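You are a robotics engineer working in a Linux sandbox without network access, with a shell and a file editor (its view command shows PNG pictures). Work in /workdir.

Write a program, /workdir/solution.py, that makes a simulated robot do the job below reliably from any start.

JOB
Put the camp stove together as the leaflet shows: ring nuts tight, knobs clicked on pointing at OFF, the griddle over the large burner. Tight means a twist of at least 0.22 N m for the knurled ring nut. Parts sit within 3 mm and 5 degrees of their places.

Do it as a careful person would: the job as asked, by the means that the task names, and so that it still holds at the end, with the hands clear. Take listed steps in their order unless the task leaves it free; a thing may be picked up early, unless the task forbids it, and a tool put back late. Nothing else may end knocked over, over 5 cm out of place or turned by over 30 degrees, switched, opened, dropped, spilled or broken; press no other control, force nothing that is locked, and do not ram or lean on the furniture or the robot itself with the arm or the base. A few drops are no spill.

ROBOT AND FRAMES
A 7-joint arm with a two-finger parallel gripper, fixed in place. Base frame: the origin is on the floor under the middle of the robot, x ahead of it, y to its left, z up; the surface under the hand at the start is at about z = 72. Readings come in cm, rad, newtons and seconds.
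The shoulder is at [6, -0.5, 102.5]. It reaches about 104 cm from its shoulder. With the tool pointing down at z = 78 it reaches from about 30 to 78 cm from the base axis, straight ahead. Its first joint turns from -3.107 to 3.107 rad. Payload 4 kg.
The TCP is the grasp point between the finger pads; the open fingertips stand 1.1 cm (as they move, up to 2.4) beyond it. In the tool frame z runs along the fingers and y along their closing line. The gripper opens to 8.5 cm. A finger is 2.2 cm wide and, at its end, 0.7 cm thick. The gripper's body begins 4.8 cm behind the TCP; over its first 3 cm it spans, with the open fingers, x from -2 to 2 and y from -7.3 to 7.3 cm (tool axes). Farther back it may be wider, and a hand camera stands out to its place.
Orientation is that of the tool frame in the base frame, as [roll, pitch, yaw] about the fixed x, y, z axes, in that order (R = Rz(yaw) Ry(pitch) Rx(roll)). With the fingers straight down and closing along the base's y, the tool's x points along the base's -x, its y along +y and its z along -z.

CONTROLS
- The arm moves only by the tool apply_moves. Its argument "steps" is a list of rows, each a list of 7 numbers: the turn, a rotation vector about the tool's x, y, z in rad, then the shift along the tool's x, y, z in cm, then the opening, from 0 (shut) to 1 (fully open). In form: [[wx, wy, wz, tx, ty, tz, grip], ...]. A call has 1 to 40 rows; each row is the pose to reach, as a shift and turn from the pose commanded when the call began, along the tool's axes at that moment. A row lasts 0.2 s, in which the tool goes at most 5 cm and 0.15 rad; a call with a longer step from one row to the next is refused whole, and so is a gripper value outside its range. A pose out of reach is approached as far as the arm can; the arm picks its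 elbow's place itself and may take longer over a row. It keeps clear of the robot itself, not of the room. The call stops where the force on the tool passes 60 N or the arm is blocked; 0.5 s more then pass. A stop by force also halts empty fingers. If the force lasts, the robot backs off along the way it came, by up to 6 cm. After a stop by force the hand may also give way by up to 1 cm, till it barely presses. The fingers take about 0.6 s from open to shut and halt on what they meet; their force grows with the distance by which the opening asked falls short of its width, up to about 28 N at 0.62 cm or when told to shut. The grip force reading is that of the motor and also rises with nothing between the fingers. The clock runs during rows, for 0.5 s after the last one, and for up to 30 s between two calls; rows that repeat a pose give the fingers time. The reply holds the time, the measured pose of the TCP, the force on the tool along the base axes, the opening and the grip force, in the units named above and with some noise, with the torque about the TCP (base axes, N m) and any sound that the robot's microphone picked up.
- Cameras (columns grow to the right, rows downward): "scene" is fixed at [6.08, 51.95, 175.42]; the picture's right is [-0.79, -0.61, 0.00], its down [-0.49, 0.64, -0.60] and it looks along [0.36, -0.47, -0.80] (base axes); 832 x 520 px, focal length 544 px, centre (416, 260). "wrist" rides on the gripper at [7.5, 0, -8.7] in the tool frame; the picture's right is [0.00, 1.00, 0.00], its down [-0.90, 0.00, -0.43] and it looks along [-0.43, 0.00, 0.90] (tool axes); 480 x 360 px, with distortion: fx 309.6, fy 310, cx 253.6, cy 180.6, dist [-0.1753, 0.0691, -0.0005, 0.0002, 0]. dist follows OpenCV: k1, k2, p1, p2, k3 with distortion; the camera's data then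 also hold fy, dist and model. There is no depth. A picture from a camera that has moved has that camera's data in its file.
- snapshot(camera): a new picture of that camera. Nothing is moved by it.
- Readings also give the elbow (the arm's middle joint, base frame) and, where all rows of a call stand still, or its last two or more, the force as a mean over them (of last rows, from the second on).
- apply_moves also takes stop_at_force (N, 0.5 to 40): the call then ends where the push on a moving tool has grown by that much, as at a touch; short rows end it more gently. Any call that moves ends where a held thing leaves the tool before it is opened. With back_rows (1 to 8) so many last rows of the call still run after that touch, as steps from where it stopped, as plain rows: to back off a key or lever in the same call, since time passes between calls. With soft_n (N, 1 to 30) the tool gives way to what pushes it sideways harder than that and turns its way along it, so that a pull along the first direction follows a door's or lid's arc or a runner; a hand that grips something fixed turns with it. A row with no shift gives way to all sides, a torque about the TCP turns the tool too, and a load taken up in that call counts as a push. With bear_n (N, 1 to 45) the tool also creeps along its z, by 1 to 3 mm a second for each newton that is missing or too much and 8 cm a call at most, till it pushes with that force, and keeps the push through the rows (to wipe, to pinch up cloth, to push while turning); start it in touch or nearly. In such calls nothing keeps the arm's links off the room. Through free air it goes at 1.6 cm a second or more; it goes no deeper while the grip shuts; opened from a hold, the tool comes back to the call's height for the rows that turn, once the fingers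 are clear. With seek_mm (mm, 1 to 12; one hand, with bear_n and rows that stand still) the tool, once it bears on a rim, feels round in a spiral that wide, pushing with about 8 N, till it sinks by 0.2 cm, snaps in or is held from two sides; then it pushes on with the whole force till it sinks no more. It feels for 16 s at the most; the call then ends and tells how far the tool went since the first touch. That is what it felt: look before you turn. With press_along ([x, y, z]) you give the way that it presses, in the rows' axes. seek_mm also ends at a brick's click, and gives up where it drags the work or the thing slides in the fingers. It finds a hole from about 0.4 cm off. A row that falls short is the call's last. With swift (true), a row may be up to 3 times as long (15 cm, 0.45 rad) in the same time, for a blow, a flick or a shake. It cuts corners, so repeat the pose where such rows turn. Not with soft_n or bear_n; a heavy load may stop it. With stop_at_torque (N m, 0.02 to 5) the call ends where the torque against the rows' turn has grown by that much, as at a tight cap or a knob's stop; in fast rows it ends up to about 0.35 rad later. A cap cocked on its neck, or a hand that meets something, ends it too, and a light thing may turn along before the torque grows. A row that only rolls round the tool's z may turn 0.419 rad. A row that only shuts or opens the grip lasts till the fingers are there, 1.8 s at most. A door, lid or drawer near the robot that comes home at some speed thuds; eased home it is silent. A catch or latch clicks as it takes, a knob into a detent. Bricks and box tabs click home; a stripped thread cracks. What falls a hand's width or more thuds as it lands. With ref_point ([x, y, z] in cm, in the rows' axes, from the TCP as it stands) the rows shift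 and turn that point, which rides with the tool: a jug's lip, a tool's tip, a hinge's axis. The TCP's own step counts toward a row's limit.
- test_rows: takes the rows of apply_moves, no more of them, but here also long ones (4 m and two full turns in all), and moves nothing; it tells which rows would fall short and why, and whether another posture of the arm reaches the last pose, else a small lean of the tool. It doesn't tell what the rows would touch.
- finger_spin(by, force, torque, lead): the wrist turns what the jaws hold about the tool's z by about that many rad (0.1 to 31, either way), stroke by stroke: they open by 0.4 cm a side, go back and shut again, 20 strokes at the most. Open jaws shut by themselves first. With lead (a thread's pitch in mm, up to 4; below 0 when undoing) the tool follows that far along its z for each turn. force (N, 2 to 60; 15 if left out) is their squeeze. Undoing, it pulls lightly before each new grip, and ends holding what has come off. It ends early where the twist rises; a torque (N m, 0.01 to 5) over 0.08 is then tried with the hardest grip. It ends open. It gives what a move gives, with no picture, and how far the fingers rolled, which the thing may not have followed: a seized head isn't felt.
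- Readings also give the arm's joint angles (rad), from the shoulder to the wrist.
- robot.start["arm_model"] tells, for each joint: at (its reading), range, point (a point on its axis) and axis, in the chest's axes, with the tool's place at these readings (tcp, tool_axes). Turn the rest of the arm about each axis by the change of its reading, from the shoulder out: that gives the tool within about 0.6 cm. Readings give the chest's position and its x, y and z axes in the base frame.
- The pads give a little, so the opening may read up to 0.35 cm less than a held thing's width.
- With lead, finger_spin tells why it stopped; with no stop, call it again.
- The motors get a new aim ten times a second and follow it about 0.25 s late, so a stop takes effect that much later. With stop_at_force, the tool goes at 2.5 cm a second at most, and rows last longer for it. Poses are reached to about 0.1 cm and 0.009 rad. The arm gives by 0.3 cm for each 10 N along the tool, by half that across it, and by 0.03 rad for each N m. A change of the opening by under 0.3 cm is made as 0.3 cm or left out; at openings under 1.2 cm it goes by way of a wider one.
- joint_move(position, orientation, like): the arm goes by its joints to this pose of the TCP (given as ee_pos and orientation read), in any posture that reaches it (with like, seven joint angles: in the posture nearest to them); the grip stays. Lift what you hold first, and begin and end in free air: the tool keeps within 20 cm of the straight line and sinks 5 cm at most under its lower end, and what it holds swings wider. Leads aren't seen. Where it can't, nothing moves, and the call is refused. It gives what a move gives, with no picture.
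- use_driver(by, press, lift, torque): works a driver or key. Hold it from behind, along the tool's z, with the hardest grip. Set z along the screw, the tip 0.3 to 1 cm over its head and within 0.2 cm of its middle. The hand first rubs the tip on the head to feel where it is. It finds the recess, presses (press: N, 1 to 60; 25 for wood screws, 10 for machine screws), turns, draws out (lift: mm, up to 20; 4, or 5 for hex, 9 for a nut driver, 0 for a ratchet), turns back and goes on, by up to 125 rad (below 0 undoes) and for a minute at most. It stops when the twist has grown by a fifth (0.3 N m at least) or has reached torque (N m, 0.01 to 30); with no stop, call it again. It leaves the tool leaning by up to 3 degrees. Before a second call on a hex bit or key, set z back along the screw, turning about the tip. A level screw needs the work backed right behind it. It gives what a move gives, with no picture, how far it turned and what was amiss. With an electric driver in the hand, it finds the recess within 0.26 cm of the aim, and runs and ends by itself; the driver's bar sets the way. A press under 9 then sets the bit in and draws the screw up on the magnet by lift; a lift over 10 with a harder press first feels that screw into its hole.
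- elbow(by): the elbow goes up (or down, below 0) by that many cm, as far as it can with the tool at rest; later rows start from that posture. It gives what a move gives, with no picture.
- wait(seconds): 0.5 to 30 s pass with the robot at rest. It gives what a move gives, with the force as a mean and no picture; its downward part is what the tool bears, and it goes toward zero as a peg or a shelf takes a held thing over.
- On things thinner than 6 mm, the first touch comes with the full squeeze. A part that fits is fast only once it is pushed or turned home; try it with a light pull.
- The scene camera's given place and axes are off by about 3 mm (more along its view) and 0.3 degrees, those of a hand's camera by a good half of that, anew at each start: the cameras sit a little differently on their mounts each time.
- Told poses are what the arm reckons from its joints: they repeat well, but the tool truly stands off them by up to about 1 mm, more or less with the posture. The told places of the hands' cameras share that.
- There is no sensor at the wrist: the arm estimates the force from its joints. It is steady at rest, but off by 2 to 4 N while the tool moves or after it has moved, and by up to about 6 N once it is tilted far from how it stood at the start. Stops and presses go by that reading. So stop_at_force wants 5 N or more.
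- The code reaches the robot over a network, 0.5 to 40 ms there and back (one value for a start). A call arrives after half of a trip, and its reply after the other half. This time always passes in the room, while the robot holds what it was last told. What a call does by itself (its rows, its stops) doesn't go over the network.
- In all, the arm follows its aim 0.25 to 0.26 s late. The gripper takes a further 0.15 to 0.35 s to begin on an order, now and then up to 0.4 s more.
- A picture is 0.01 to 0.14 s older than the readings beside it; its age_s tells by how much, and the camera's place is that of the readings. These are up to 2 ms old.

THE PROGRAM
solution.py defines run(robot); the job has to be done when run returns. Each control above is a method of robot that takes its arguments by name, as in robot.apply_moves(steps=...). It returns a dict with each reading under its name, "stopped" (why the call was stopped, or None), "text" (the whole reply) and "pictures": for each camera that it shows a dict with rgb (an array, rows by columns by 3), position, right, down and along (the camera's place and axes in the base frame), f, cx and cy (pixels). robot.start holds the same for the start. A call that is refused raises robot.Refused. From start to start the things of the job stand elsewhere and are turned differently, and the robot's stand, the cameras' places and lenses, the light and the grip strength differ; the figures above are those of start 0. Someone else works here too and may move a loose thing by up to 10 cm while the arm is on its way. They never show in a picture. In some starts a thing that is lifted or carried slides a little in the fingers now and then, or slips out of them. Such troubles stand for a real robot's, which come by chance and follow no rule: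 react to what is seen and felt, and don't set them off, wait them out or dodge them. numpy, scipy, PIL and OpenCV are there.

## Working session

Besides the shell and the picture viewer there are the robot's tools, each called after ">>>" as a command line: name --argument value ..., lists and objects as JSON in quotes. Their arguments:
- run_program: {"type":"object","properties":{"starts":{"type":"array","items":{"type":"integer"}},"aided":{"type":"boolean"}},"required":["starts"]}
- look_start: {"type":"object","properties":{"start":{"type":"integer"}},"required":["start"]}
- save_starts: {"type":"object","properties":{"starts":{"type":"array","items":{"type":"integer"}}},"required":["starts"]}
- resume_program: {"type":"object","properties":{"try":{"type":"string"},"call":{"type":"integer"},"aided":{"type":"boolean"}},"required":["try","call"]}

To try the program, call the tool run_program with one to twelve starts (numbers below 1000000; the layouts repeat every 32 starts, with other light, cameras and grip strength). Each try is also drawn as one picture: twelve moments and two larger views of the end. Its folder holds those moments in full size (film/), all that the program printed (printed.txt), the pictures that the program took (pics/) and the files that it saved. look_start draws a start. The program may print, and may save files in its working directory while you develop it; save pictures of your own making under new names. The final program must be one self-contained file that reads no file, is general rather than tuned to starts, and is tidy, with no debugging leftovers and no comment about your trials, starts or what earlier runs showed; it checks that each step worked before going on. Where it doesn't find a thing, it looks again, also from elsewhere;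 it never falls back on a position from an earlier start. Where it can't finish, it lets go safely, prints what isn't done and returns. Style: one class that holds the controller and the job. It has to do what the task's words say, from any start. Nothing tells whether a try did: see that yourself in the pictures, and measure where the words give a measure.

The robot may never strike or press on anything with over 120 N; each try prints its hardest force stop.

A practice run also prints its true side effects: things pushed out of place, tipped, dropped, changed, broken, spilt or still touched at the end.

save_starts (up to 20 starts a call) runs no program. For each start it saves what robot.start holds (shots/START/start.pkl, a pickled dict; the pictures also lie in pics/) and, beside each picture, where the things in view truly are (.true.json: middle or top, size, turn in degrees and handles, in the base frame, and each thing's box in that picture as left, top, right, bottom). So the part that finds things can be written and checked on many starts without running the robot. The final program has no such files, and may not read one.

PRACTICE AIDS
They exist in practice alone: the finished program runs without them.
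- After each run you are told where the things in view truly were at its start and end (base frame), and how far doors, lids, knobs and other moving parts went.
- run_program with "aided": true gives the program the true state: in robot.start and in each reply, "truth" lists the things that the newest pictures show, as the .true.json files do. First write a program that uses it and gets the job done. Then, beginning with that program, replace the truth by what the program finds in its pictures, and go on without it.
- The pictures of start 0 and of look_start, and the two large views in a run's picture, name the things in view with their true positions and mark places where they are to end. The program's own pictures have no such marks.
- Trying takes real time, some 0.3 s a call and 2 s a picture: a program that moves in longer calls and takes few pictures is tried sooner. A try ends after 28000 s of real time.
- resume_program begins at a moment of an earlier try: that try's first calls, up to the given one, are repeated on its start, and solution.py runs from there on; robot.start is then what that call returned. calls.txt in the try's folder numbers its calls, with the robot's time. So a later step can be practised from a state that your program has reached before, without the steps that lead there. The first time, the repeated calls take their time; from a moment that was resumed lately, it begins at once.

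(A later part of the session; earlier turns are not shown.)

```bash
cd /workdir; cat src/25_hand.py src/30_vision.py
```

```text
# ------------------------------------------------------------------ the hand

FULL_OPENING = 8.5
CAMERA_IN_HAND = np.array([7.5, 0.0, -8.7])
CAMERA_SLANT = math.atan2(0.43, 0.90)


def fingertip(width):
    """How far the fingertips stand beyond the TCP at an opening."""
    return math.sqrt(5.5 ** 2 - ((width - 1.3) / 2) ** 2) - 3.09


def finger_hulls(width):
    """Convex pieces of both fingers, in the tool frame."""
    tip, gap = fingertip(width), width / 2
    pad = np.vstack([corners(-1.1, 1.1, gap, gap + 0.75, tip - 0.1, tip),
                     corners(-1.1, 1.1, gap, gap + 1.45, tip - 4.0, tip - 3.8)])
    knuckle = np.vstack([corners(-1.4, 1.4, gap + 0.3, gap + 1.7, tip - 4.0, tip - 3.8),
                         corners(-2.0, 2.0, gap + 0.1, gap + 3.0, tip - 6.2, tip - 5.0)])
    link = np.vstack([corners(-2.0, 2.0, gap + 0.1, gap + 3.0, tip - 6.2, tip - 5.0),
                      corners(-2.0, 2.0, 0.6, 6.3 + 0.12 * width, -7.8, -6.5)])
    return [hull * (1, side, 1) for side in (-1, 1) for hull in (pad, knuckle, link)]


# ------------------------------------------------------------------ vision

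def make_view(picture, mount):
    """A picture with its camera; mount corrects the told place of the camera."""
    told = shift(*picture['position'])
    u, _, vt = np.linalg.svd(np.array([picture['right'], picture['down'], picture['along']], float).T)
    told[:3, :3] = u @ vt
    rgb = cv2.GaussianBlur(np.asarray(picture['rgb'], np.float32), (0, 0), 0.7)
    clear = np.zeros(rgb.shape[:2], np.float32)
    clear[3:-3, 3:-3] = 1
    return SimpleNamespace(
        rgb=rgb, tone=np.sqrt(rgb / rgb.mean()), clear=clear, fields={}, told=told, pose=told @ mount,
        focal=np.array([picture['f'], picture.get('fy', picture['f'])]),
        centre=np.array([picture['cx'], picture['cy']]) - 0.5, lens=picture.get('dist', (0.0,) * 5))


def project(view, points):
    local = (points - view.pose[:3, 3]) @ view.pose[:3, :3]
    depth = np.maximum(local[..., 2], 0.3 * np.hypot(local[..., 0], local[..., 1]) + 1e-6)
    x, y = local[..., 0] / depth, local[..., 1] / depth
    k1, k2, p1, p2, k3 = view.lens
    r2 = x * x + y * y
    gain = 1 + r2 * (k1 + r2 * (k2 + r2 * k3))
    return np.stack([x * gain + 2 * p1 * x * y + p2 * (r2 + 2 * x * x),
                     y * gain + 2 * p2 * x * y + p1 * (r2 + 2 * y * y)], -1) * view.focal + view.centre


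def sample(image, pixels, method=cv2.INTER_LINEAR):
    """Image values at the given pixels; zero outside the picture."""
    grid = np.ascontiguousarray(pixels if pixels.ndim == 3 else pixels[None], np.float32)
    return cv2.remap(image, grid, None, method).reshape(pixels.shape[:-1] + image.shape[2:])


def blank_out(view, points, grow=5):
    """Marks the part of a view that a convex body hides."""
    hull = cv2.convexHull(project(view, points).round().astype(np.int32))
    cv2.fillConvexPoly(view.clear, hull, 0)
    cv2.polylines(view.clear, [hull], True, 0, grow)


def level_grid(middle, half, cell, z):
    steps = np.arange(-half, half, cell)
    x, y = np.meshgrid(middle[0] + steps, middle[1] + steps)
    return np.stack([x, y, np.full_like(x, z)], -1)


def edge_field(tone, faint=0.012):
    """Edge directions as doubled angles, of nearly unit length wherever an edge is distinct."""
    dx, dy = (cv2.Sobel(tone, cv2.CV_32F, *order, scale=0.125) for order in ((1, 0), (0, 1)))
    xx, yy, xy = (dx * dx).mean(2), (dy * dy).mean(2), (dx * dy).mean(2)
    return np.dstack([xx - yy, 2 * xy]) / (xx + yy + faint ** 2)[..., None]


def image_edges(view, points, directions):
    """The pixels of edge points and the normals of the edges in the picture."""
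    pixels = project(view, points)
    along = project(view, points + 0.02 * directions) - pixels
    along /= np.linalg.norm(along, axis=-1, keepdims=True) + 1e-9
    return pixels, np.stack([along[..., 1], -along[..., 0]], -1)


def agreement(views, outline, poses, blur):
    """For each pose, how well the outline agrees with the edges in the views."""
    axes = poses[:, :3, :3].transpose(0, 2, 1)
    points, directions, facing = (outline[:, k:k + 3] @ axes for k in (0, 3, 6))
    points += poses[:, None, :3, 3]
    score = np.zeros(len(poses))
    for view in views:
        if blur not in view.fields:
            view.fields[blur] = cv2.GaussianBlur(edge_field(view.tone) * view.clear[..., None], (0, 0), blur)
        pixels, normal = image_edges(view, points, directions)
        field = sample(view.fields[blur], pixels)
        nx, ny = normal[..., 0], normal[..., 1]
        seen = ((view.pose[:3, 3] - points) * facing).sum(-1) > 0
        score += ((field[..., 0] * (nx * nx - ny * ny) + field[..., 1] * 2 * nx * ny) * seen).sum(1)
    return score


def ranked(views, outline, poses, blur=1.0):
    """The poses, sorted by how well the outline agrees with the edges in the views."""
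    poses = np.asarray(poses)
    return poses[np.argsort(-agreement(views, outline, poses, blur))]


def distinct(poses, distance, count):
    """The first few of the poses that lie apart from each other."""
    chosen = []
    for pose in poses[:300]:
        if len(chosen) < count and all(apart(pose, other) > distance for other in chosen):
            chosen.append(pose)
    return chosen


def poses_around(pose, *spans):
    """A grid of poses; each span is (axis from 0 to 5, half width, step) in the pose's own axes."""
    steps = [np.linspace(-half, half, 2 * round(half / step) + 1) for _, half, step in spans]
    grid = np.zeros((math.prod(map(len, steps)), 6))
    grid[:, [span[0] for span in spans]] = np.stack(np.meshgrid(*steps), -1).reshape(len(grid), -1)
    return pose @ nudges(grid)


def match_edges(view, outline, reach):
    """For the visible points of a placed outline: how far off the picture's edge is, in pixels."""
    points = outline[:, :3]
    pixels, normal = image_edges(view, points, outline[:, 3:6])
    facing = ((view.pose[:3, 3] - points) * outline[:, 6:]).sum(1) > 0
    seen = facing & (sample(view.clear, pixels) > 0.99)
    if not seen.any():
        return None
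    points, pixels, normal = points[seen], pixels[seen], normal[seen]
    offsets = np.arange(-reach - 0.75, reach + 0.76, 0.25)
    across = pixels[:, None] + offsets[:, None] * normal[:, None]
    along = (normal[:, ::-1] * (1, -1))[:, None]
    strips = [sample(view.tone, across + k * along, cv2.INTER_CUBIC) for k in (-1, 0, 1)]
    profile = sum(strips) / 3
    slope = np.sqrt(((profile[:, 4:] - profile[:, :-4]) ** 2).mean(2))
    askew = ((strips[2] - strips[0])[:, 3:-3] ** 2).mean(2)
    left, middle, right, offsets = slope[:, :-2], slope[:, 1:-1], slope[:, 2:], offsets[3:-3]
    peaks = np.where((middle >= left) & (middle > right), middle * np.exp(-(offsets / reach) ** 2), 0)
    pick = np.arange(len(points)), peaks.argmax(1)
    left, middle, right = left[pick], middle[pick], right[pick]
    gap = offsets[pick[1]] + 0.125 * np.clip((left - right) / np.minimum(left - 2 * middle + right, -1e-9), -1, 1)
    pull = np.stack([((project(view, points + 0.01 * axis) - pixels) * normal).sum(1) / 0.01
                     for axis in np.eye(3)], 1)
    return SimpleNamespace(points=points, gap=gap, pull=pull, facing=facing.sum(),
                           trust=(peaks[pick] > 0) * middle ** 2 / (middle ** 2 + askew[pick] + 0.012 ** 2))


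def leverage(match, frame):
    """How the matched points move across their edges when they are nudged along a frame's axes."""
    axes = frame[:3, :3]
    return np.c_[match.pull @ axes, np.cross(match.points - frame[:3, 3], match.pull) @ axes]


def fit(views, outline, pose, spread, reach=3.0, mount_spread=(0,) * 6):
    """Fits an outline to the edges in the views.

    spread gives the doubt about the pose along and about its own axes; mount_spread frees the
    camera's mount in the same way. Returns the pose, the share of the visible outline that lies
    on edges (match), the share of the outline that is visible (seen) and the mount's correction.
    """
    spread = np.array([*spread, *mount_spread], float)
    total, mount = np.zeros(12), np.eye(4)
    views = [SimpleNamespace(**vars(view)) for view in views]
    for width in (reach, reach, (reach + 1.5) / 2, 1.5, 1.5, 1.5, 1.5):
        edges = placed(pose, outline)
        found = [(view, match) for view in views for match in [match_edges(view, edges, width)] if match]
        if not found:
            return SimpleNamespace(pose=pose, match=0.0, seen=0.0, mount=mount)
        rows = np.vstack([np.c_[leverage(match, pose), -leverage(match, view.pose)] for view, match in found])
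        rows *= spread
        gap, trust = (np.concatenate([getattr(match, key) for _, match in found]) for key in ('gap', 'trust'))
        step = np.zeros(12)
        for _ in range(3):
            weight = trust / (1 + ((gap - rows @ step) / (0.35 * width)) ** 2)
            step = np.linalg.solve((rows.T * weight) @ rows + np.eye(12), (rows.T * weight) @ gap - total)
        total += step
        pose, remount = pose @ nudge(step[:6] * spread[:6]), nudge(step[6:] * spread[6:])
        mount = mount @ remount
        for view in views:
            view.pose = view.pose @ remount
    return SimpleNamespace(pose=pose, match=float(np.mean(trust / (1 + (gap / 0.9) ** 4))), mount=mount,
                           seen=len(gap) / sum(match.facing for _, match in found))


def colours_at(view, points):
    pixels = project(view, points)
    return sample(view.rgb, pixels)[sample(view.clear, pixels) > 0.99] + 1


def has_colour(ratio, colour):
    """Whether colours, given relative to the table's, are of the one named."""
    red, green, blue = np.moveaxis(ratio, -1, 0)
    ruddy, grey = green < 0.65 * red, (blue > red) & (green >= 0.65 * red) & (green < 1.5 * red)
    return {'red': ruddy, 'brass': ~ruddy & (blue < 0.75 * red),
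            'dark': grey & (green < 0.8), 'silver': grey & (green > 0.66)}[colour]


def looks_like(view, kind, pose):
    """Whether a part at the pose has its kind's colour, and plain table round it."""
    face = colours_at(view, carry(pose, kind.face))
    rim = placed(pose, circle(kind.radius + 1.5, 0.0, FAR))
    behind = ((view.pose[:3, 3] - rim[:, :3]) * rim[:, 6:]).sum(1) > 0
    around = colours_at(view, rim[:, :3] + behind[:, None] * UP * kind.patch[1])
    if min(len(face), len(around)) < 6:
        return False
    pale = around[around.sum(1) >= np.median(around.sum(1))]
    table = np.median(pale, axis=0)
    if np.mean(np.abs(np.log(pale / table)).max(1) < 0.12) < 0.6 or not table[0] > 1.02 * table[2]:
        return False
    return bool(has_colour(np.median(face, axis=0) / table, kind.colour))


def colour_peaks(view, kind, middle, half, cell):
    """Places on the table where a patch of the kind's size and colour stands out."""
    inner, height = kind.patch
    grid = level_grid(middle, half, cell, TABLE_Z + height)
    pixels = project(view, grid)
    clear = (sample(view.clear, pixels) > 0.99).astype(np.float32)
    channel = np.log(sample(view.rgb, pixels) + 8) @ np.float32(CONTRASTS[kind.colour]) * clear
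    size = math.ceil((kind.radius + 1.5) / cell)
    radius = np.hypot(*np.mgrid[-size:size + 1, -size:size + 1]) * cell
    face = (radius >= inner) & (radius <= kind.radius)
    around = ~face & (np.abs(radius - kind.radius) > 0.4) & (radius < kind.radius + 1.5)
    cover, means = 1.0, []
    for zone in (face, around):
        zone = np.float32(zone / zone.sum())
        share = cv2.filter2D(clear, -1, zone)
        means.append(cv2.filter2D(channel, -1, zone) / (share + 1e-6))
        cover = np.minimum(cover, share)
    score = (means[0] - means[1]) * (cover > 0.45)
    peaks = (score == ndimage.maximum_filter(score, size)) & (score > 0.05)
    return grid[peaks][np.argsort(-score[peaks])[:14], :2]


def refine_part(views, kind, pose, slack=0.9):
    """Fits a part that stands upright near the pose, and finds its yaw if it has one."""
    poses = ranked(views, kind.rounds, poses_around(pose, (0, slack, 0.15), (1, slack, 0.15)))
    found = max((fit(views, kind.rounds, start, (1, 1, 0, 0, 0, 0), 2.0)
                 for start in (pose, *distinct(poses, 0.28, 3))), key=lambda found: found.match)
    if kind.symmetry and found.match > 0.4:
        pose = ranked(views, kind.marks, poses_around(found.pose, (5, PI / kind.symmetry, 0.03)))[0]
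        found.pose = fit(views, kind.outline, pose, (1, 1, 0, 0, 0, 0.3), 2.0).pose
    return found


def spot_parts(view, kinds):
    """The round parts that may be standing on the table in a view; a place may get several kinds."""
    eye, gaze = view.pose[:3, 3], view.pose[:3, 2]
    distance = (eye[2] - TABLE_Z) / max(-gaze[2], 0.5)
    parts = []
    for kind in kinds:
        for x, y in colour_peaks(view, kind, eye + gaze * distance, min(distance, 60.0), 0.3):
            if looks_like(view, kind, shift(x, y, TABLE_Z)):
                found = refine_part([view], kind, shift(x, y, TABLE_Z))
                if found.match > 0.45 and found.seen > 0.7 and looks_like(view, kind, found.pose):
                    parts.append(SimpleNamespace(kind=kind, pose=found.pose, match=found.match, seen=found.seen))
    return parts
```

```bash
cd /workdir; cat src/32_strays.py src/35_fixtures.py src/40_space.py
```

```text
def colour_share(views, masks, points, poses):
    """For each pose, the share of the visible points that lies on the masks; 0 if few are visible."""
    points = points @ poses[:, :3, :3].transpose(0, 2, 1) + poses[:, None, :3, 3]
    totals = sum(sample(np.dstack([mask, view.clear]), project(view, points)).mean(1)
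                 for view, mask in zip(views, masks))
    return totals[:, 0] / np.maximum(totals[:, 1], 1.7)


def hunt(views, kind, place, table_colour, others, guesses=()):
    """Finds a fallen part near a place, in any posture and at any height, by a narrowing random search.

    others are the parts that are known to be there as well; guesses are poses worth trying.
    """
    rng = np.random.default_rng(0)
    small, middle = kind.radius < 3, shift(z=min(kind.height, 2 * kind.patch[1]) / 2)
    body, face = placed(inverse(middle), kind.body), carry(inverse(middle), kind.face[::len(kind.face) // 8])
    masks = [has_colour((view.rgb + 1) / table_colour, kind.colour) * view.clear for view in views]
    taken = [carry(other.pose, UP * min(other.kind.height / 2, other.kind.patch[1])) for other in others
             if other.kind.family != 'shield' and other.kind.colour == kind.colour]

    def scored(poses, blur):
        wide = [cv2.dilate(mask, np.ones((2 * blur - 1,) * 2)) * view.clear for view, mask in zip(views, masks)]
        share = colour_share(views, wide, face, poses) * (small or tilt_of(poses) < 0.7)
        for point in taken:
            share *= np.linalg.norm(poses[:, :3, 3] - point, axis=1) > 0.9
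        return share * (poses[:, 2, 3] > TABLE_Z)

    pool = []
    for _ in range(12):
        places = rng.normal(place[:2], 7.0 if small else 3.5, (25000, 2))
        turns = rng.normal(0, 1.3 if small else 0.25, (25000, 3)) * (1, 1, 0)
        poses = nudges(np.c_[places, TABLE_Z + 0.3 + 13 * rng.random(25000) ** 2, turns])
        pool.append(poses[scored(poses, 5) > 0.6])
    poses = np.concatenate(pool)[:25000]
    for blur, spread in ((4, 0.45), (3, 0.3), (2, 0.2), (2, 0.12), (1, 0.0)):
        if not len(poses):
            return None
        score = agreement(views, body[::len(body) // 50], poses, blur) * scored(poses, blur) ** 2
        poses = poses[np.argsort(-score)[:np.sum(score > 0)]]
        cells = np.c_[poses[:, :3, 3] // 1.5, poses[:, :3, 2] // 0.7]
        poses = poses[np.sort(np.unique(cells, axis=0, return_index=True)[1])[:300]]
        if spread:
            steps = rng.normal(0, spread, (len(poses) * 40, 6)) * (1, 1, 1, *[1.2 / kind.radius] * 2, 0)
            poses = np.concatenate([poses, np.repeat(poses, 40, axis=0) @ nudges(steps)])
    starts = [*poses[:8], *(pose @ middle for pose in guesses)]
    starts += [pose @ turn(x=PI) @ shift(z=z) for pose in poses[:3 * small] for z in (-0.35, 0.0, 0.35)]
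    fits = [fit(views, body, pose, (0.4, 0.4, 0.4, 0.15, 0.15, 0)) for pose in starts]
    for found in fits:
        found.score = found.match * scored(found.pose[None], 2)[0]
        found.pose = found.pose @ inverse(middle)
    return max(fits, key=lambda found: found.score, default=None)


def make_mosaic(views, z=TABLE_Z + 3, cell=0.5):
    """The logarithm of the colours round the robot as seen from above, the steepest view counting most."""
    grid = level_grid((36.0, 0.0), 100.0, cell, z)
    total, weights = 0.0, 0.0
    for view in views:
        pixels, rays = project(view, grid), view.pose[:3, 3] - grid
        weight = (sample(view.clear, pixels) > 0.99) * (rays[..., 2] / np.linalg.norm(rays, axis=2)) ** 8
        total, weights = total + np.log(sample(view.rgb, pixels) + 8) * weight[..., None], weights + weight
    colour = np.float32(total / (weights[..., None] + 1e-12))
    green, known = colour @ np.float32([-2, 1, 1]), weights > 0
    return SimpleNamespace(grid=grid, cell=cell, colour=colour, known=known, green=green - np.median(green[known]))


def box_distance(points, pose, half):
    """Signed distance of points from a box about a pose; with two half sizes, as seen from above."""
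    beyond = np.abs(carry(inverse(pose), points)[..., :len(half)]) - half
    return np.linalg.norm(np.maximum(beyond, 0), axis=-1) + np.minimum(beyond.max(-1), 0)


def find_patch(mosaic, channel, half):
    """The pose on the table, good to half a turn, of the rectangle that stands out most in a channel."""
    offsets = level_grid((0, 0), math.ceil(np.hypot(*half) + 4), mosaic.cell, 0.0)
    best = -np.inf, None
    for yaw in np.arange(0, PI, PI / 24):
        distance = box_distance(offsets, turn(z=yaw), half)
        patch, around = distance < 0, (distance > 0.5) & (distance < 4)
        kernel = np.float32(patch / patch.sum() - 0.6 * around / around.sum())
        score = cv2.filter2D(np.float32(channel * mosaic.known), -1, kernel, borderType=cv2.BORDER_CONSTANT)
        if score.max() > best[0]:
            best = score.max(), standing(*mosaic.grid.reshape(-1, 3)[score.argmax(), :2], TABLE_Z, yaw)
    return best[1]


def find_table(mosaic, stove):
    """The table's convex outline, from the colour that surrounds the stove, and that colour's greenness."""
    distance = box_distance(mosaic.grid, stove, (15, 10))
    around = mosaic.known & (distance > 3) & (distance < 14)
    light = mosaic.colour.mean(2)
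    around &= light > np.median(light[around])
    offset = mosaic.colour - np.median(mosaic.colour[around], axis=0)
    alike = mosaic.known & (np.ptp(offset, axis=2) < 0.08) & (np.abs(offset[..., 1]) < 0.35)
    labels, _ = ndimage.label(ndimage.binary_opening(alike, iterations=3))
    touching = np.bincount(labels[around], minlength=labels.max() + 1) > 40
    touching[0] = False
    hull = cv2.convexHull(np.float32(mosaic.grid[touching[labels], :2]))
    return hull, float(np.median(mosaic.green[around])), np.exp(np.median(mosaic.colour[around], axis=0)) - 8


def inside(hull, points):
    """How far points lie inside a convex outline."""
    corner = hull[:, 0].astype(float)
    side = np.roll(corner, -1, axis=0) - corner
    inward = side[:, ::-1] * (-1, 1) / np.linalg.norm(side, axis=1, keepdims=True)
    return (points[..., :2] @ inward.T - (corner * inward).sum(1)).min(-1)


def lock_on(views, outline, guesses, slack, slack_yaw):
    """Fits a big standing thing that lies within the slack of one of the guessed poses."""
    coarse = (0, slack[0], 0.7), (1, slack[1], 0.5), (5, slack_yaw, 0.035)
    fine = (0, 0.6, 0.3), (1, 0.4, 0.2), (5, 0.03, 0.015)
    results = []
    for guess in guesses:
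        poses = ranked(views, outline[::max(1, len(outline) // 110)], poses_around(guess, *coarse), 2.0)
        for pose in distinct(poses, 1.2, 4):
            pose = ranked(views, outline, poses_around(pose, *fine))[0]
            results.append(fit(views, outline, pose, (1, 1, 0, 0, 0, 0.1)))
    return max(results, key=lambda found: found.match * math.sqrt(found.seen))


def both_ways(pose):
    return [pose, pose @ turn(z=PI)]


def facing_views(views, pose, count=3):
    """The views that have the pose nearest to their middle."""
    def off_centre(view):
        ray = pose[:3, 3] - view.pose[:3, 3]
        return -(ray @ view.pose[:3, 2]) / np.linalg.norm(ray)
    return sorted(views, key=off_centre)[:count]


# ------------------------------------------------------------------ reach and paths

SHOULDER = np.array([6.0, 0.0, 102.5])
UPPER_ARM, FOREARM, WRIST_TO_TCP = 42.08, 31.43, 30.95
LONGEST_SPAN, MOST_BEND, MOST_ROLL = 72.3, 1.95, 2.45


def tool_pose(yaw, pitch=0.0, lean=0.0):
    """Fingers down, the camera's side toward yaw; pitch swings the tips to that side, lean across it."""
    return turn(z=yaw) @ turn(y=-pitch) @ turn(x=PI + lean)


def camera_pose(distance, slant, bearing, spin=0.0):
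    """The tool pose whose camera looks at the origin, slanted toward a bearing and spun about its gaze."""
    eye = turn(z=bearing) @ turn(y=slant) @ turn(z=spin) @ shift(z=distance)
    return eye @ tool_pose(0.0, CAMERA_SLANT) @ shift(*-CAMERA_IN_HAND)


def azimuth_of(points):
    return np.arctan2(points[..., 1] - SHOULDER[1], points[..., 0] - SHOULDER[0])


def around_arm(radius, azimuth, z):
    return np.array([SHOULDER[0] + radius * math.cos(azimuth), SHOULDER[1] + radius * math.sin(azimuth), z])


def wrist_of(poses):
    """The wrist's place relative to the shoulder."""
    return poses[..., :3, 3] - WRIST_TO_TCP * poses[..., :3, 2] - SHOULDER


def roll_of(poses):
    """The tool's yaw relative to the direction in which the arm reaches out."""
    yaw = np.arctan2(poses[..., 1, 0] + poses[..., 0, 1], poses[..., 0, 0] - poses[..., 1, 1])
    return wrap(yaw - azimuth_of(poses[..., :3, 3]))


def reach_margin(poses):
    """Roughly how many cm the tool poses lie inside the arm's reach."""
    wrist = wrist_of(poses)
    span, outward = np.linalg.norm(wrist, axis=-1), np.hypot(wrist[..., 0], wrist[..., 1])
    fold = np.clip((FOREARM ** 2 + span ** 2 - UPPER_ARM ** 2) / (2 * FOREARM * span), -1, 1)
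    rise = np.arctan2(wrist[..., 2], outward) - np.arccos(fold)
    axis = poses[..., :3, 2]
    ahead = (wrist[..., :2] * axis[..., :2]).sum(-1) / outward
    aside = np.abs(wrist[..., 0] * axis[..., 1] - wrist[..., 1] * axis[..., 0]) / outward
    along = np.cos(rise) * ahead + np.sin(rise) * axis[..., 2]
    inward = np.sin(rise) * ahead - np.cos(rise) * axis[..., 2]
    return np.min([LONGEST_SPAN - span, span - 25.0, outward - 14.0,
                   20 * (MOST_BEND - np.arccos(np.clip(along, -1, 1))),
                   20 * (inward + 0.05 - np.minimum(1.5 * aside, 0.3)),
                   10 * (MOST_ROLL - np.abs(roll_of(poses)))], axis=0)


def within_reach(poses):
    """The poses, drawn in toward the arm where they lie too far out."""
    poses, wrist = np.array(poses), wrist_of(poses)
    outward = np.hypot(wrist[..., 0], wrist[..., 1])
    excess = np.maximum(outward - np.sqrt(np.maximum(LONGEST_SPAN ** 2 - wrist[..., 2] ** 2, 0)), 0)
    poses[..., :2, 3] -= wrist[..., :2] * (excess / outward)[..., None]
    return poses


def to_polar(pose):
    """Radius, azimuth, height and roll of a tool pose, and its lean about two axes."""
    place, roll = pose[:3, 3], roll_of(pose)
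    lean = rotvec_of(turn(z=-roll - azimuth_of(place)) @ pose @ turn(x=PI))
    return np.array([np.hypot(*(place - SHOULDER)[:2]), azimuth_of(place), place[2], roll, *lean[:2]])


def swing(start, end):
    """The path between two polar poses, as a function of shares from 0 to 1."""
    def path(shares):
        return within_reach(np.array([
            standing(*around_arm(radius, azimuth, z), azimuth + roll) @ turn(lean_x, lean_y) @ turn(x=PI)
            for radius, azimuth, z, roll, lean_x, lean_y in start + np.outer(shares, end - start)]))
    return path


def straight(start, end):
    """The straight path between two poses, as a function of shares from 0 to 1."""
    move = inverse(start) @ end
    step = np.r_[move[:3, 3], rotvec_of(move)]
    return lambda shares: np.array([start @ nudge(share * step) for share in shares])


def paced(path, stride):
    """Poses along a path, one for each row of a move, with a gentle start and stop."""
    shares = np.linspace(0, 1, 41)
    poses = path(shares)
    moves = inverse(poses[:-1]) @ poses[1:]
    rows = np.maximum(np.linalg.norm(moves[:, :3, 3], axis=1) / stride,
                      Rotation.from_matrix(moves[:, :3, :3]).magnitude() / 0.135)
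    rows = np.r_[0, np.cumsum(rows + 1e-9)]
    speeds = np.zeros(0)
    while speeds.sum() < rows[-1]:
        count = np.arange(len(speeds) + 1) + 1
        speeds = np.minimum(np.minimum(count, count[::-1]) / 3, 1)
    return path(np.interp(np.cumsum(speeds) / speeds.sum() * rows[-1], rows, shares))


# ------------------------------------------------------------------ clearance
# Obstacles are boxes and tubes; the hand and what it holds are sets of spheres.

def box(pose, half_x, half_y, bottom, top):
    return SimpleNamespace(pose=pose @ shift(z=(bottom + top) / 2), half=(half_x, half_y, (top - bottom) / 2))


def tube(pose, outer, top, inner=None):
    """An upright tube; without an inner radius it is solid."""
    middle = 0.0 if inner is None else (inner + outer) / 2
    return SimpleNamespace(pose=pose @ shift(z=top / 2), middle=middle, half=(outer - middle, top / 2))


def solids_of(kind, pose):
    if kind.family == 'shield':
        return [box(pose, kind.radius, 0.4, 0.0, kind.height)]
    if kind is BOWL:
        return [tube(pose, kind.radius, kind.height, 3.7), tube(pose, 3.8, 0.3)]
    if kind is SUPPORT:
        prongs = [box(pose @ turn(z=k * PI / 2) @ shift(4.15), 1.05, 0.25, 0.0, kind.height) for k in range(4)]
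        return [tube(pose, kind.radius, 1.55, 4.45), *prongs]
    if kind is GRIDDLE:
        ears = [box(pose @ shift(x), 0.3, 1.6, 0.0, kind.height) for x in (-5.2, 5.2)]
        return [tube(pose, kind.radius, 1.1), *ears]
    return [tube(pose, kind.radius, kind.height)]


def deck_solids(stove):
    """The shield channels and the spindles."""
    return [box(stove @ shift(y=8.7), 13.1, 0.7, 0.0, 1.8),
            *(box(stove @ shift(x, 1.9), 0.7, 6.1, 0.0, 1.8) for x in (-14.0, 14.0)),
            *(tube(stove @ shift(*at), 0.7, 1.4) for at in SPINDLES)]


def near(solids, pose):
    """The solids that a hand working at the pose could touch."""
    return [solid for solid in solids if apart(solid.pose, pose) < 30 + max(solid.half)]


def overlap(part, other):
    return apart(part.pose, other.pose) < 0.7 * (part.kind.radius + other.kind.radius)


def hand_spheres(width):
    """Rows of x, y, z and radius in the tool frame."""
    tip, gap = fingertip(width), width / 2
    half = []
    for depth in (0.4, 1.1, 1.9, 2.7, 3.5):
        radius = 0.38 + 0.09 * depth
        half += [(side * (1.1 - radius), gap + radius, tip - depth, radius) for side in (-1, 0, 1)]
    fold = 0.8 - 0.094 * width
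    knuckle = np.array([gap + 2.1, tip - 6.0])
    crank = np.array([2.7 + 3.15 * math.cos(fold), -9.2 + 3.15 * math.sin(fold)])
    for x in (-0.6, 0.6):
        half += [(x, gap + 1.3, tip - 4.6, 1.0), (x, *knuckle, 1.35), (x, 1.6, -6.4, 1.5)]
    half += [(0, *crank, 1.6), (0, *(knuckle + crank) / 2, 1.7), (0, 3.6, -6.4, 1.9),
             (0, 2.4, -8.6, 2.2), (0, 0.6, -11.0, 3.4), (5.7, 2.3, -16.3, 3.8),
             *((x, y, -8.8, 0.55) for x, y in ((-4.85, 0.4), (-4.85, 1.15), (-4.0, 1.15), (-3.1, 1.15))),
             *((-4.3, 0.6, z, 1.2) for z in (-9.7, -11.0, -12.3, -13.6))]
    middle = [(8.3, 0, -10.0, 2.8), (0, 0, -14.0, 4.2), *((0, 0, z, 4.9) for z in (-18, -21.5, -25, -28.5, -32))]
    return np.vstack([half, np.array(half) * (1, -1, 1, 1), middle])


def underside_spheres(kind, pose):
    """Spheres over the underside of a part at a pose."""
    if kind.family == 'shield':
        points = np.outer(np.linspace(0.2 - kind.radius, kind.radius - 0.2, 17), (1, 0, 0))
    else:
        points = np.vstack([circle(kind.radius - 0.2, 0.0)[::3, :3], circle(kind.radius / 2, 0.0)[::4, :3], 0 * UP])
    return np.c_[carry(pose, points + 0.2 * UP), np.full(len(points), 0.2)]


def clearance(poses, spheres, solids):
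    """For each tool pose, the least distance of the spheres from the solids, up to 5 cm."""
    points = spheres[:, :3] @ np.swapaxes(poses[..., :3, :3], -1, -2) + poses[..., None, :3, 3]
    least = np.full(poses.shape[:-2], 5.0)
    for solid in solids:
        local = np.abs(carry(inverse(solid.pose), points))
        if len(solid.half) == 2:
            local = np.stack([np.abs(np.hypot(local[..., 0], local[..., 1]) - solid.middle), local[..., 2]], -1)
        beyond = local - solid.half
        distance = np.linalg.norm(np.maximum(beyond, 0), axis=-1) + np.minimum(beyond.max(-1), 0)
        least = np.minimum(least, (distance - spheres[:, 3]).min(-1))
    return least


def backed(poses, distances):
    """Each tool pose drawn back along its own axis by each of the distances."""
    return within_reach(poses[..., None, :, :] @ np.array([shift(z=-d) for d in distances]))


def lifted(poses, heights):
    """Each tool pose raised by each of the heights."""
    return within_reach(np.array([shift(z=h) for h in heights]) @ poses[..., None, :, :])


def lowest(poses, spheres):
    """For each tool pose, the height of the spheres' lowest point."""
    return (poses[..., 2, :3] @ spheres[:, :3].T - spheres[:, 3]).min(-1) + poses[..., 2, 3]


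def pose_costs(poses, opening, solids, floor):
    """How awkward it is to reach, and to leave, each tool pose; infinite where it can't be done."""
    margin, hand = reach_margin(poses), hand_spheres(opening)
    costs = np.full(len(poses), np.inf)
    usable = (margin >= 0) & (lowest(poses, hand) > floor)
    if usable.any():
        ways = np.concatenate([backed(poses[usable], (0, 1.5, 3.5, 6, 9)), lifted(poses[usable], (3, 7, 11))], 1)
        room = clearance(ways, hand, solids).min(1)
        costs[usable] = np.where(room > 0.25, 3 * np.maximum(1.6 - room, 0) ** 2, np.inf)
    return costs + 0.05 * np.maximum(3 - margin, 0) ** 2 + 0.05 * roll_of(poses) ** 2
```

```bash
cd /workdir; cat src/45_steps.py; sed -n 1,260p src/50_job.py
```

```text
# ------------------------------------------------------------------ grasps and steps

ALL_YAWS = np.arange(24) * PI / 12
LOWEST_TIP = 0.17
NUT_TRAVEL = 0.9
BOWL_SLOPE = math.radians(21.5)
PITCHES = np.radians((0, -16, -8, 8, 15, 21, 26, 31, 36, 42))
# For the parts that are held across: the height to which the pads reach down, and the middle of the wall.
WALLS = {'nut': (0.33, 0.55), 'cup': (1.4, 1.9), 'ring': (0.65, 1.05), 'top': (0.55, 0.85), 'knob': (0.7, 1.1)}


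def grasp_of(pinch, depth, width, opening, yaw, pitch=0.0, lean=0.0, slide=0.0):
    """A grasp whose pads meet at a point of the part, their tips reaching by depth beyond it."""
    pose = shift(*pinch) @ tool_pose(yaw, pitch, lean) @ shift(slide, 0.0, depth - fingertip(width))
    return SimpleNamespace(pose=pose, held=inverse(pose), width=width, opening=opening, cost=2.5 * abs(pitch))


def tip_grasp(pinch, spare, width, opening, yaw, pitch):
    """A grasp whose fingertips end at a point of the part, their lower corners at most spare below it."""
    slide = max(1.1 - spare / (abs(math.sin(pitch)) + 1e-6), 0.0)
    return grasp_of(pinch, 0.0, width, opening, yaw, pitch, slide=math.copysign(slide, pitch))


def rim_grasps():
    """Pinches of a drip bowl's sloping wall; pads that lean otherwise than the wall tip the bowl into line."""
    grasps = []
    for yaw, side, pitch, excess in itertools.product(
            np.arange(48) * PI / 24, (-1, 1), np.radians((0, -6, 6, 12, 18, 24, 30)), (0.0, 0.11, -0.11, -0.2)):
        pinch = carry(turn(z=yaw), np.array([1.1 * math.sin(pitch), side * 4.04, 1.02 + abs(math.sin(pitch))]))
        grasp = grasp_of(pinch, 0.5, 0.35, 1.3, yaw, pitch, -side * (BOWL_SLOPE + excess))
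        grasp.held = grasp_of(pinch, 0.5, 0.35, 1.3, yaw, pitch, -side * BOWL_SLOPE).held
        grasp.cost += 4 * abs(pitch) + 15 * abs(excess)
        grasps.append(grasp)
    return grasps


def shield_grasps(kind):
    """Pinches of a shield's top edge; pads that lean tip the shield about its foot, into line."""
    opening, most = (3.0, 4) if kind is SHORT_SHIELD else (4.4, 8)
    grasps = []
    for yaw, lean in itertools.product((0, PI), np.radians(np.arange(-most, most + 1))):
        grasp = grasp_of((0.0, 0.0, 9.1), 0.9, 0.22, opening, yaw)
        grasp.pose = shift(z=1.0) @ turn(x=lean) @ shift(z=-1.0) @ grasp.pose
        grasp.cost = 30 * abs(lean)
        grasps.append(grasp)
    return grasps


def prong_grasps():
    """Pinches of a pan support's prong: across its head, or by its flat sides, between which it sags."""
    grasps = []
    for yaw, pitch in itertools.product(ALL_YAWS[::6], np.radians(np.arange(-8, 57, 4))):
        pinch = carry(turn(z=yaw), np.array([-4.13, 0.0, 5.9]))
        grasps += [tip_grasp(pinch, 0.1, 2.05, 3.4, yaw + side, pitch) for side in (-PI / 2, PI / 2)]
        for skew in np.radians((0, -10, 10, -20, 20)):
            grasp = grasp_of(pinch - 0.4 * UP, 0.0, 0.45, 3.4, yaw + skew, pitch)
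            grasp.held = grasp_of(pinch - 0.4 * UP, 0.0, 0.45, 3.4, yaw, pitch).held
            grasp.cost += 2.0 + 5 * abs(skew)
            grasps.append(grasp)
    return grasps


def ear_grasps():
    """Pinches of the griddle's ears."""
    return [grasp_of((x, 0.0, 1.25 + 1.1 * abs(math.sin(pitch))), 0.0, 0.4, 2.0, yaw, pitch)
            for x in (-5.18, 5.18) for yaw in (-PI / 2, PI / 2) for pitch in PITCHES]


def wall_grasps(kind, tilt):
    """Grasps across the round wall of a small part that stands, lies on its side or is upside down."""
    low, middle = WALLS[kind.family]
    width, opening = 2.92 if kind is KNOB else 2 * kind.radius, 2 * kind.radius + 1.4
    if 0.7 < tilt < PI - 0.7:
        return [grasp_of((0.0, 0.0, middle), 0.7, width, opening, yaw, pitch)
                for yaw in ALL_YAWS for pitch in np.radians(np.arange(-120, 121, 8))]
    frame, pitches = np.eye(4), PITCHES
    if tilt > PI / 2:
        frame, pitches, low = shift(z=kind.height) @ turn(x=PI), np.radians(np.arange(-48, 81, 4)), 0.33
    grasps = []
    for yaw, pitch in itertools.product(ALL_YAWS, pitches):
        grasp = tip_grasp((0.0, 0.0, low), low - LOWEST_TIP, width, opening, yaw, pitch)
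        grasp.pose = frame @ grasp.pose
        grasp.held, grasp.cost = inverse(grasp.pose), 2.5 * (PI - tilt_of(grasp.pose))
        grasps.append(grasp)
    return grasps


def grasps_for(part):
    """All the ways to hold a part, as tool poses in its frame."""
    if part.kind.family in WALLS:
        return wall_grasps(part.kind, tilt_of(part.pose))
    if part.kind.family == 'shield':
        return shield_grasps(part.kind)
    return {'bowl': rim_grasps, 'support': prong_grasps, 'griddle': ear_grasps}[part.kind.family]()


def step_of(kind, at, height, hover, guide=None, yaws=ALL_YAWS, force=6.0, slack=0.3):
    """One part's place on the stove.

    It is lowered from hover cm above that place till it presses with the force, and has gone in
    if that is within slack; guide is the outline, about the deck under it, of what it goes onto.
    """
    return SimpleNamespace(kind=kind, seat=shift(*at, height), hover=hover, yaws=yaws, force=force, slack=slack,
                           guide=None if guide is None else placed(shift(z=-height), guide))


def leaflet_steps():
    post, washer = circle(0.6, 2.9), circle(0.7, 0.3)
    burners = list(zip(POSTS, CUPS, RINGS, TOPS))
    return [
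        *(step_of(BOWL, at, 0.0, 3.6, post) for at in POSTS),
        *(step_of(NUT, at, 0.3, 3.3, post, slack=NUT_TRAVEL + 0.3) for at in POSTS),
        *(step_of(cup, at, 1.55, 2.2, post) for at, cup, _, _ in burners),
        *(step_of(ring, at, 3.45, 1.6, placed(shift(z=1.55), cup.rounds)) for at, cup, ring, _ in burners),
        *(step_of(top, at, 4.38, 1.6, placed(shift(z=3.45), ring.rounds)) for at, _, ring, top in burners),
        *(step_of(SUPPORT, at, 0.0, 3.0, BOWL.rounds, ALL_YAWS[3::6]) for at in POSTS),
        *(step_of(KNOB, at, 0.3, 2.0, washer, [PI / 2]) for at in SPINDLES),
        step_of(GRIDDLE, POSTS[0], 5.9, 1.8, None, [-PI / 2, PI / 2]),
        *(step_of(SHORT_SHIELD, (x, 1.9), 0.0, 2.7, None, [-PI / 2, PI / 2], 12.0, 1.2) for x in (-14.0, 14.0)),
        step_of(LONG_SHIELD, (0.0, 8.7), 0.0, 2.7, None, [0.0, PI], 12.0, 1.2)]


# ------------------------------------------------------------------ the job

STOVE_MARKS = np.vstack([STOVE_POSTS, STOVE_WASHERS, STOVE_ARROWS])
STOVE_OUTLINE = np.vstack([STOVE_BODY, STOVE_MARKS])
STOVE_SHELL = np.vstack([STOVE_BODY, STOVE_ARROWS])
MOUNT_SPREAD = (0.2, 0.2, 0.35, 0.006, 0.006, 0.006)
SEARCH_OFFSETS = (0, 0), (0, 0), (0.18, 0), (-0.18, 0), (0, 0.15), (0, -0.15), (0.4, 0), (-0.4, 0)
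ATTEMPTS = 8
MOST_SAG = 0.35
NUT_TORQUE, NUT_LEAD = 0.33, 1.5


def straightened(pose):
    """A leaning shield's pose, set upright about its middle."""
    return standing(*carry(pose, 5 * UP)[:2], pose[2, 3], yaw_of(pose))


class StoveAssembler:
    """Drives the arm, keeps track of what stands where, and works through the leaflet."""

    def __init__(self, robot):
        self.robot = robot
        self.mount = np.eye(4)
        self.stove = self.table = self.table_colour = self.rack = self.leaflet = None
        self.sightings, self.shields, self.fitted = [], [], []
        self.held = self.lost = None
        self.failed = []
        self.read(robot.start)
        self.aim, self.opening = self.tool, FULL_OPENING

    # -------------------------------------------------------------- the arm

    def read(self, reply):
        self.tool = shift(*reply['ee_pos'])
        self.tool[:3, :3] = Rotation.from_euler('xyz', reply['orientation']).as_matrix()
        self.width, self.joints = reply['width'], reply['joint angles']
        return reply

    def send(self, poses, **options):
        """Moves through the poses, one row each, and keeps track of the pose that is commanded."""
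        for first in range(0, len(poses), 40):
            batch = np.array(poses[first:first + 40])
            moves = inverse(self.aim) @ batch
            rows = np.c_[Rotation.from_matrix(moves[:, :3, :3]).as_rotvec(), moves[:, :3, 3],
                         np.full(len(moves), min(self.opening / FULL_OPENING, 1.0))]
            reply = self.read(self.robot.apply_moves(steps=rows.tolist(), **options))
            miss = inverse(batch[-1]) @ self.tool
            miss = np.r_[miss[:3, 3], rotvec_of(miss)]
            on_track = not reply['stopped'] and np.all(np.abs(miss) < (0.25, 0.25, 0.25, 0.03, 0.03, 0.03))
            self.aim = batch[-1] @ nudge(0.15 * miss) if on_track else self.tool
            if reply['stopped']:
                if 'stop_at_force' not in options or 'as much as was asked' not in reply['stopped']:
                    raise RuntimeError(f"a move was stopped: {reply['stopped']}")
                break
        return reply

    def move(self, goal, stride=3.0):
        """Goes straight to a pose; an arm that stays short of it gets its elbow raised."""
        for attempt in range(4):
            if attempt == 2:
                self.read(self.robot.elbow(by=20.0))
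            self.send(paced(straight(self.aim, goal), stride))
            if alike(self.tool, goal, 0.25, 0.03):
                return
        raise RuntimeError('the arm fell short of a pose')

    def set_jaws(self, opening):
        self.opening = opening
        self.send([self.aim])

    def spheres(self):
        """The hand and what it holds."""
        hand = np.vstack([hand_spheres(self.width), hand_spheres(max(self.opening, 0.0))])
        return hand if self.held is None else np.vstack([hand, underside_spheres(self.held.kind, self.held.pose)])

    def travel(self, goal, floor=0.0):
        """Goes up, round the arm's axis at the lowest height that is clear, and down to a pose."""
        if self.held is None and (self.joints[5] < -0.4 or max(abs(self.joints[2]), abs(self.joints[4])) > 2.0):
            self.unwind()
        start, end = to_polar(self.aim), to_polar(goal)
        start[3] = self.joints[6] + wrap(start[3] - self.joints[6])
        spheres, solids = self.spheres(), self.solids()
        wanted = min(1.5, clearance(goal, spheres, solids) - 0.1)
        routes = []
        for z in np.arange(max(min(start[2], end[2]), floor), max(116.0, start[2], end[2], floor) + 1, 1.5):
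            over_start, over_end = start.copy(), end.copy()
            over_start[2], over_end[2] = max(z, start[2]), max(z, end[2])
            room = clearance(swing(over_start, over_end)(np.linspace(0, 1, 70)), spheres, solids).min()
            routes.append((room, [start, over_start, over_end, end]))
            if room >= wanted:
                break
        corners = max(routes, key=lambda route: route[0])[1]
        poses = [pose for a, b in zip(corners, corners[1:]) if np.abs(a - b).max() > 1e-3
                 for pose in paced(swing(a, b), 4.5 if self.held is None else 2.0)]
        if poses:
            self.send(poses)
        if not alike(self.tool, goal, 0.25, 0.03):
            self.move(goal)

    def press_down(self, goal, force, beyond=0.5):
        """Lowers the tool onto a pose till it presses with a force; returns how far above it that was."""
        height = self.aim[2, 3] - goal[2, 3]
        levels = np.r_[np.arange(height - 0.3, 1.0, -0.3), np.arange(min(height - 0.15, 0.9), -beyond, -0.15)]
        reply = self.send(lifted(goal, levels), stop_at_force=force)
        return self.tool[2, 3] - goal[2, 3], reply

    # -------------------------------------------------------------- looking

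    def look(self):
        """A picture from the hand's camera, with the fingers masked out."""
        view = make_view(self.robot.snapshot(camera='wrist')['pictures']['wrist'], self.mount)
        for hull in finger_hulls(self.width):
            blank_out(view, carry(self.tool, hull))
        return view

    def look_at(self, target, distance, slant, roll, floor=0.0):
        """A picture of a point, or as near to that view as the hand has room; roll 0 looks from beyond it."""
        azimuth = azimuth_of(target)
        options = np.array(list(itertools.product((0, 5, 10, 20), (0, 0.15, 0.3, 0.5, 0.75, -0.25), wrap(ALL_YAWS))))
        poses = np.array([standing(*target, azimuth) @ turn(y=-inward) @ camera_pose(distance + more, slant, roll, spin)
                          for more, inward, spin in options])
        costs = np.abs(options) @ (0.12, 5.0, 0.3) + (PI - tilt_of(poses)) ** 2
        spheres, solids = self.spheres(), self.solids()
        usable = (reach_margin(poses) >= 0) & (lowest(poses, spheres) > TABLE_Z + 2)
        for index in np.argsort(costs):
            if usable[index] and clearance(poses[index], spheres, solids) > 2:
                self.travel(poses[index], floor)
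                return self.look()
        raise RuntimeError('there is no room to look from')

    def sweep(self, radius, roll, azimuths):
        """Pictures of the table from high up, round the arm."""
        if abs(azimuths[0] - azimuth_of(self.tool[:3, 3])) > abs(azimuths[-1] - azimuth_of(self.tool[:3, 3])):
            azimuths = azimuths[::-1]
        views = []
        for azimuth in azimuths:
            self.travel(shift(*around_arm(radius, azimuth, TABLE_Z)) @ camera_pose(50.0, 0.0, azimuth + roll), 110.0)
            views.append(self.look())
        return views

    def near_sweep(self):
        return self.sweep(52.0, PI / 2, np.radians(np.arange(-84, 85, 24)))

    def far_sweep(self, offset=0.0):
        azimuths = [a for a in np.radians(np.arange(-120, 121, 24)) + offset
                    if inside(self.table, around_arm(70.0, a, TABLE_Z)) > -4]
        return self.sweep(70.0, 0.0, azimuths)

    def unwind(self):
        """Rises, and takes up the arm's plain posture with the elbow on top."""
        self.send(paced(straight(self.aim, lifted(self.aim, [114.0 - self.aim[2, 3]])[0]), 3.0))
        azimuth = float(np.clip(azimuth_of(self.tool[:3, 3]), -1.4, 1.4))
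        goal = shift(*around_arm(42.0, azimuth, 116.0)) @ tool_pose(azimuth, 0.4)
        with contextlib.suppress(self.robot.Refused):
            self.read(self.robot.joint_move(
                position=goal[:3, 3].tolist(), like=[azimuth, 0.0, 0.0, 1.4, 0.0, 1.3, 0.0],
                orientation=Rotation.from_matrix(goal[:3, :3]).as_euler('xyz').tolist()))
            self.aim = self.tool

    def survey(self):
        """Finds the table, the stove, the rack, the leaflet and the loose parts."""
        self.unwind()
        views = self.near_sweep()
        mosaic = make_mosaic(views)
        guess = find_patch(mosaic, mosaic.green, (15, 10)) @ shift(z=DECK_Z - TABLE_Z)
        self.stove = lock_on(facing_views(views, guess), STOVE_OUTLINE, both_ways(guess), (2, 2), 0.12).pose
        self.table = find_table(mosaic, self.stove)[0]
        views += self.far_sweep()
        self.find_furniture(views)
        self.calibrate()
        for view in views:
            view.pose = view.told @ self.mount
            self.note_parts(view)

    def find_furniture(self, views):
        mosaic = make_mosaic(views)
        self.table, green, self.table_colour = find_table(mosaic, self.stove)
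        depth = inside(self.table, mosaic.grid)
        free = box_distance(mosaic.grid, self.stove, (15, 10)) > 1.5
        guess = find_patch(mosaic, np.clip(green - mosaic.green, -0.05, 0.4) * (free & (depth > 1)), (14, 4))
        self.rack = lock_on(facing_views(views, guess), FULL_RACK, both_ways(guess), (3, 8), 0.2).pose
        self.shields = [SimpleNamespace(kind=kind, pose=self.rack @ slot) for kind, slot in RACK_SLOTS]
        free &= (depth > -12) & (np.linalg.norm((mosaic.grid - SHOULDER)[..., :2], axis=2) > 30)
        guess = find_patch(mosaic, np.clip(mosaic.green - green, 0, 0.15) * free, (21, 7))
        guess = max(both_ways(guess), key=lambda pose: pose[:2, 1] @ (pose[:2, 3] - SHOULDER[:2])) @ shift(y=-6)
        scene = make_view(self.robot.snapshot(camera='scene')['pictures']['scene'], np.eye(4))
        self.leaflet = lock_on([*facing_views(views, guess, 4), scene], LEAFLET, [guess], (6, 7), 0.25).pose

    def calibrate(self):
        """Measures the stove's pose and the camera's true mount together, in views from all round."""
        middle, (large, small) = self.stove[:3, 3], (carry(self.stove, np.array([*at, 2.9])) for at in POSTS)
        views = [self.look_at(*aim, floor=92.0) for aim in (
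            (middle, 32, 0.0, 0.0), (middle, 26, 0.3, -1.9), (large, 18, 0.45, -1.0), (middle, 23, 0.0, 0.5),
            (small, 18, 0.45, 1.2), (middle, 26, 0.3, 1.9))]
        self.stove = lock_on(views[:2], STOVE_OUTLINE, both_ways(self.stove), (1, 1), 0.04).pose
        for outline, reach in ((STOVE_OUTLINE, 6.0), (STOVE_MARKS, 4.0), (STOVE_MARKS, 2.0)):
            found = fit(views, outline, self.stove, (1, 1, 0.002, 0, 0, 0.1), reach, MOUNT_SPREAD)
            self.stove, self.mount = found.pose, self.mount @ found.mount
            for view in views:
                view.pose = view.told @ self.mount
        if found.match < 0.4:
            raise RuntimeError('the stove was not found')

    # -------------------------------------------------------------- what stands where

    def note_parts(self, view):
        """Adds the loose parts that a view shows to the sightings, and returns them."""
        view = SimpleNamespace(**{**vars(view), 'clear': view.clear.copy(), 'fields': {}})
        blank_out(view, carry(self.stove, corners(-15, 15, -10, 10, -5, 0)))
        blank_out(view, carry(self.leaflet @ LEAFLET_BOARD, corners(-21, 21, 0, 30, 0, 0)))
        for shield in self.shields:
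            blank_out(view, carry(shield.pose, corners(-shield.kind.radius, shield.kind.radius, 0, 0, 0, 10)))
        found = [part for part in spot_parts(view, ROUND_KINDS) if inside(self.table, part.pose[:3, 3]) > -2
                 and box_distance(part.pose[:3, 3], self.stove, (15, 10)) > 1
                 and box_distance(part.pose[:3, 3], self.rack, (14, 3.5)) > 1]
        for part in found:
            part.weight = part.match ** 2 * part.seen * 50 / np.linalg.norm((part.pose - view.pose)[:3, 3])
        self.sightings += found
        return found

    def forget(self, part):
        self.sightings = [other for other in self.sightings if not overlap(part, other)]

    def loose_parts(self):
        """One part for each place that has sightings: of the kind that they favour, the surest first."""
        parts, left = [], sorted(self.sightings, key=lambda part: -part.weight)
        while left:
            here = [part for part in left if overlap(part, left[0])]
            left = [part for part in left if not overlap(part, left[0])]
            votes = [sum(other.weight for other in here if other.kind is part.kind) for part in here]
            parts.append((max(votes), here[int(np.argmax(votes))]))
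        return [part for _, part in sorted(parts, key=lambda entry: -entry[0])]

    def solids(self, without=(), body=True):
        """Everything that the hand has to keep clear of, but for some parts and maybe the stove's body."""
        if self.leaflet is None:
            return []
        solids = [box(self.rack, 14.1, 3.6, 0.0, 2.8), *deck_solids(self.stove),
                  box(self.leaflet @ LEAFLET_BOARD @ shift(y=15.2), 21.3, 15.7, -1.0, 0.3),
                  *(tube(self.stove @ shift(*at), 1.0, 2.9) for at in POSTS)]
        if body:
            solids += [box(self.stove, 15.0, 10.0, -5.0, 0.0), box(self.stove @ shift(9.0, 10.6), 4.0, 0.6, -4.0, -1.0)]
        for part in self.loose_parts() + self.shields + self.fitted:
            if not any(part is other for other in without):
                solids += solids_of(part.kind, part.pose)
        return solids

    def floor_under(self, pose):
        """The height of the deck or the table, whichever lies under a pose."""
        return DECK_Z if box_distance(pose[:3, 3], self.stove, (15, 10)) < 0 and pose[2, 3] > DECK_Z - 1 else TABLE_Z

    # -------------------------------------------------------------- planning

    def placings(self, step, seat, held, opening):
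        """The tool poses that put a held part at its seat, with their costs."""
        below = [part for part in self.fitted if apart(part.pose, seat) < 1 and step.kind is not SUPPORT]
        poses = np.array([seat @ turn(z=yaw) @ inverse(held) for yaw in step.yaws])
        solids = [solid for solid in self.solids(below, body=False) if apart(solid.pose, seat) > 0.5]
        margin = reach_margin(shift(z=step.hover + 0.5) @ poses)
        cramped = np.where(margin < 0, np.inf, 0.06 * np.maximum(5 - margin, 0) ** 2)
```

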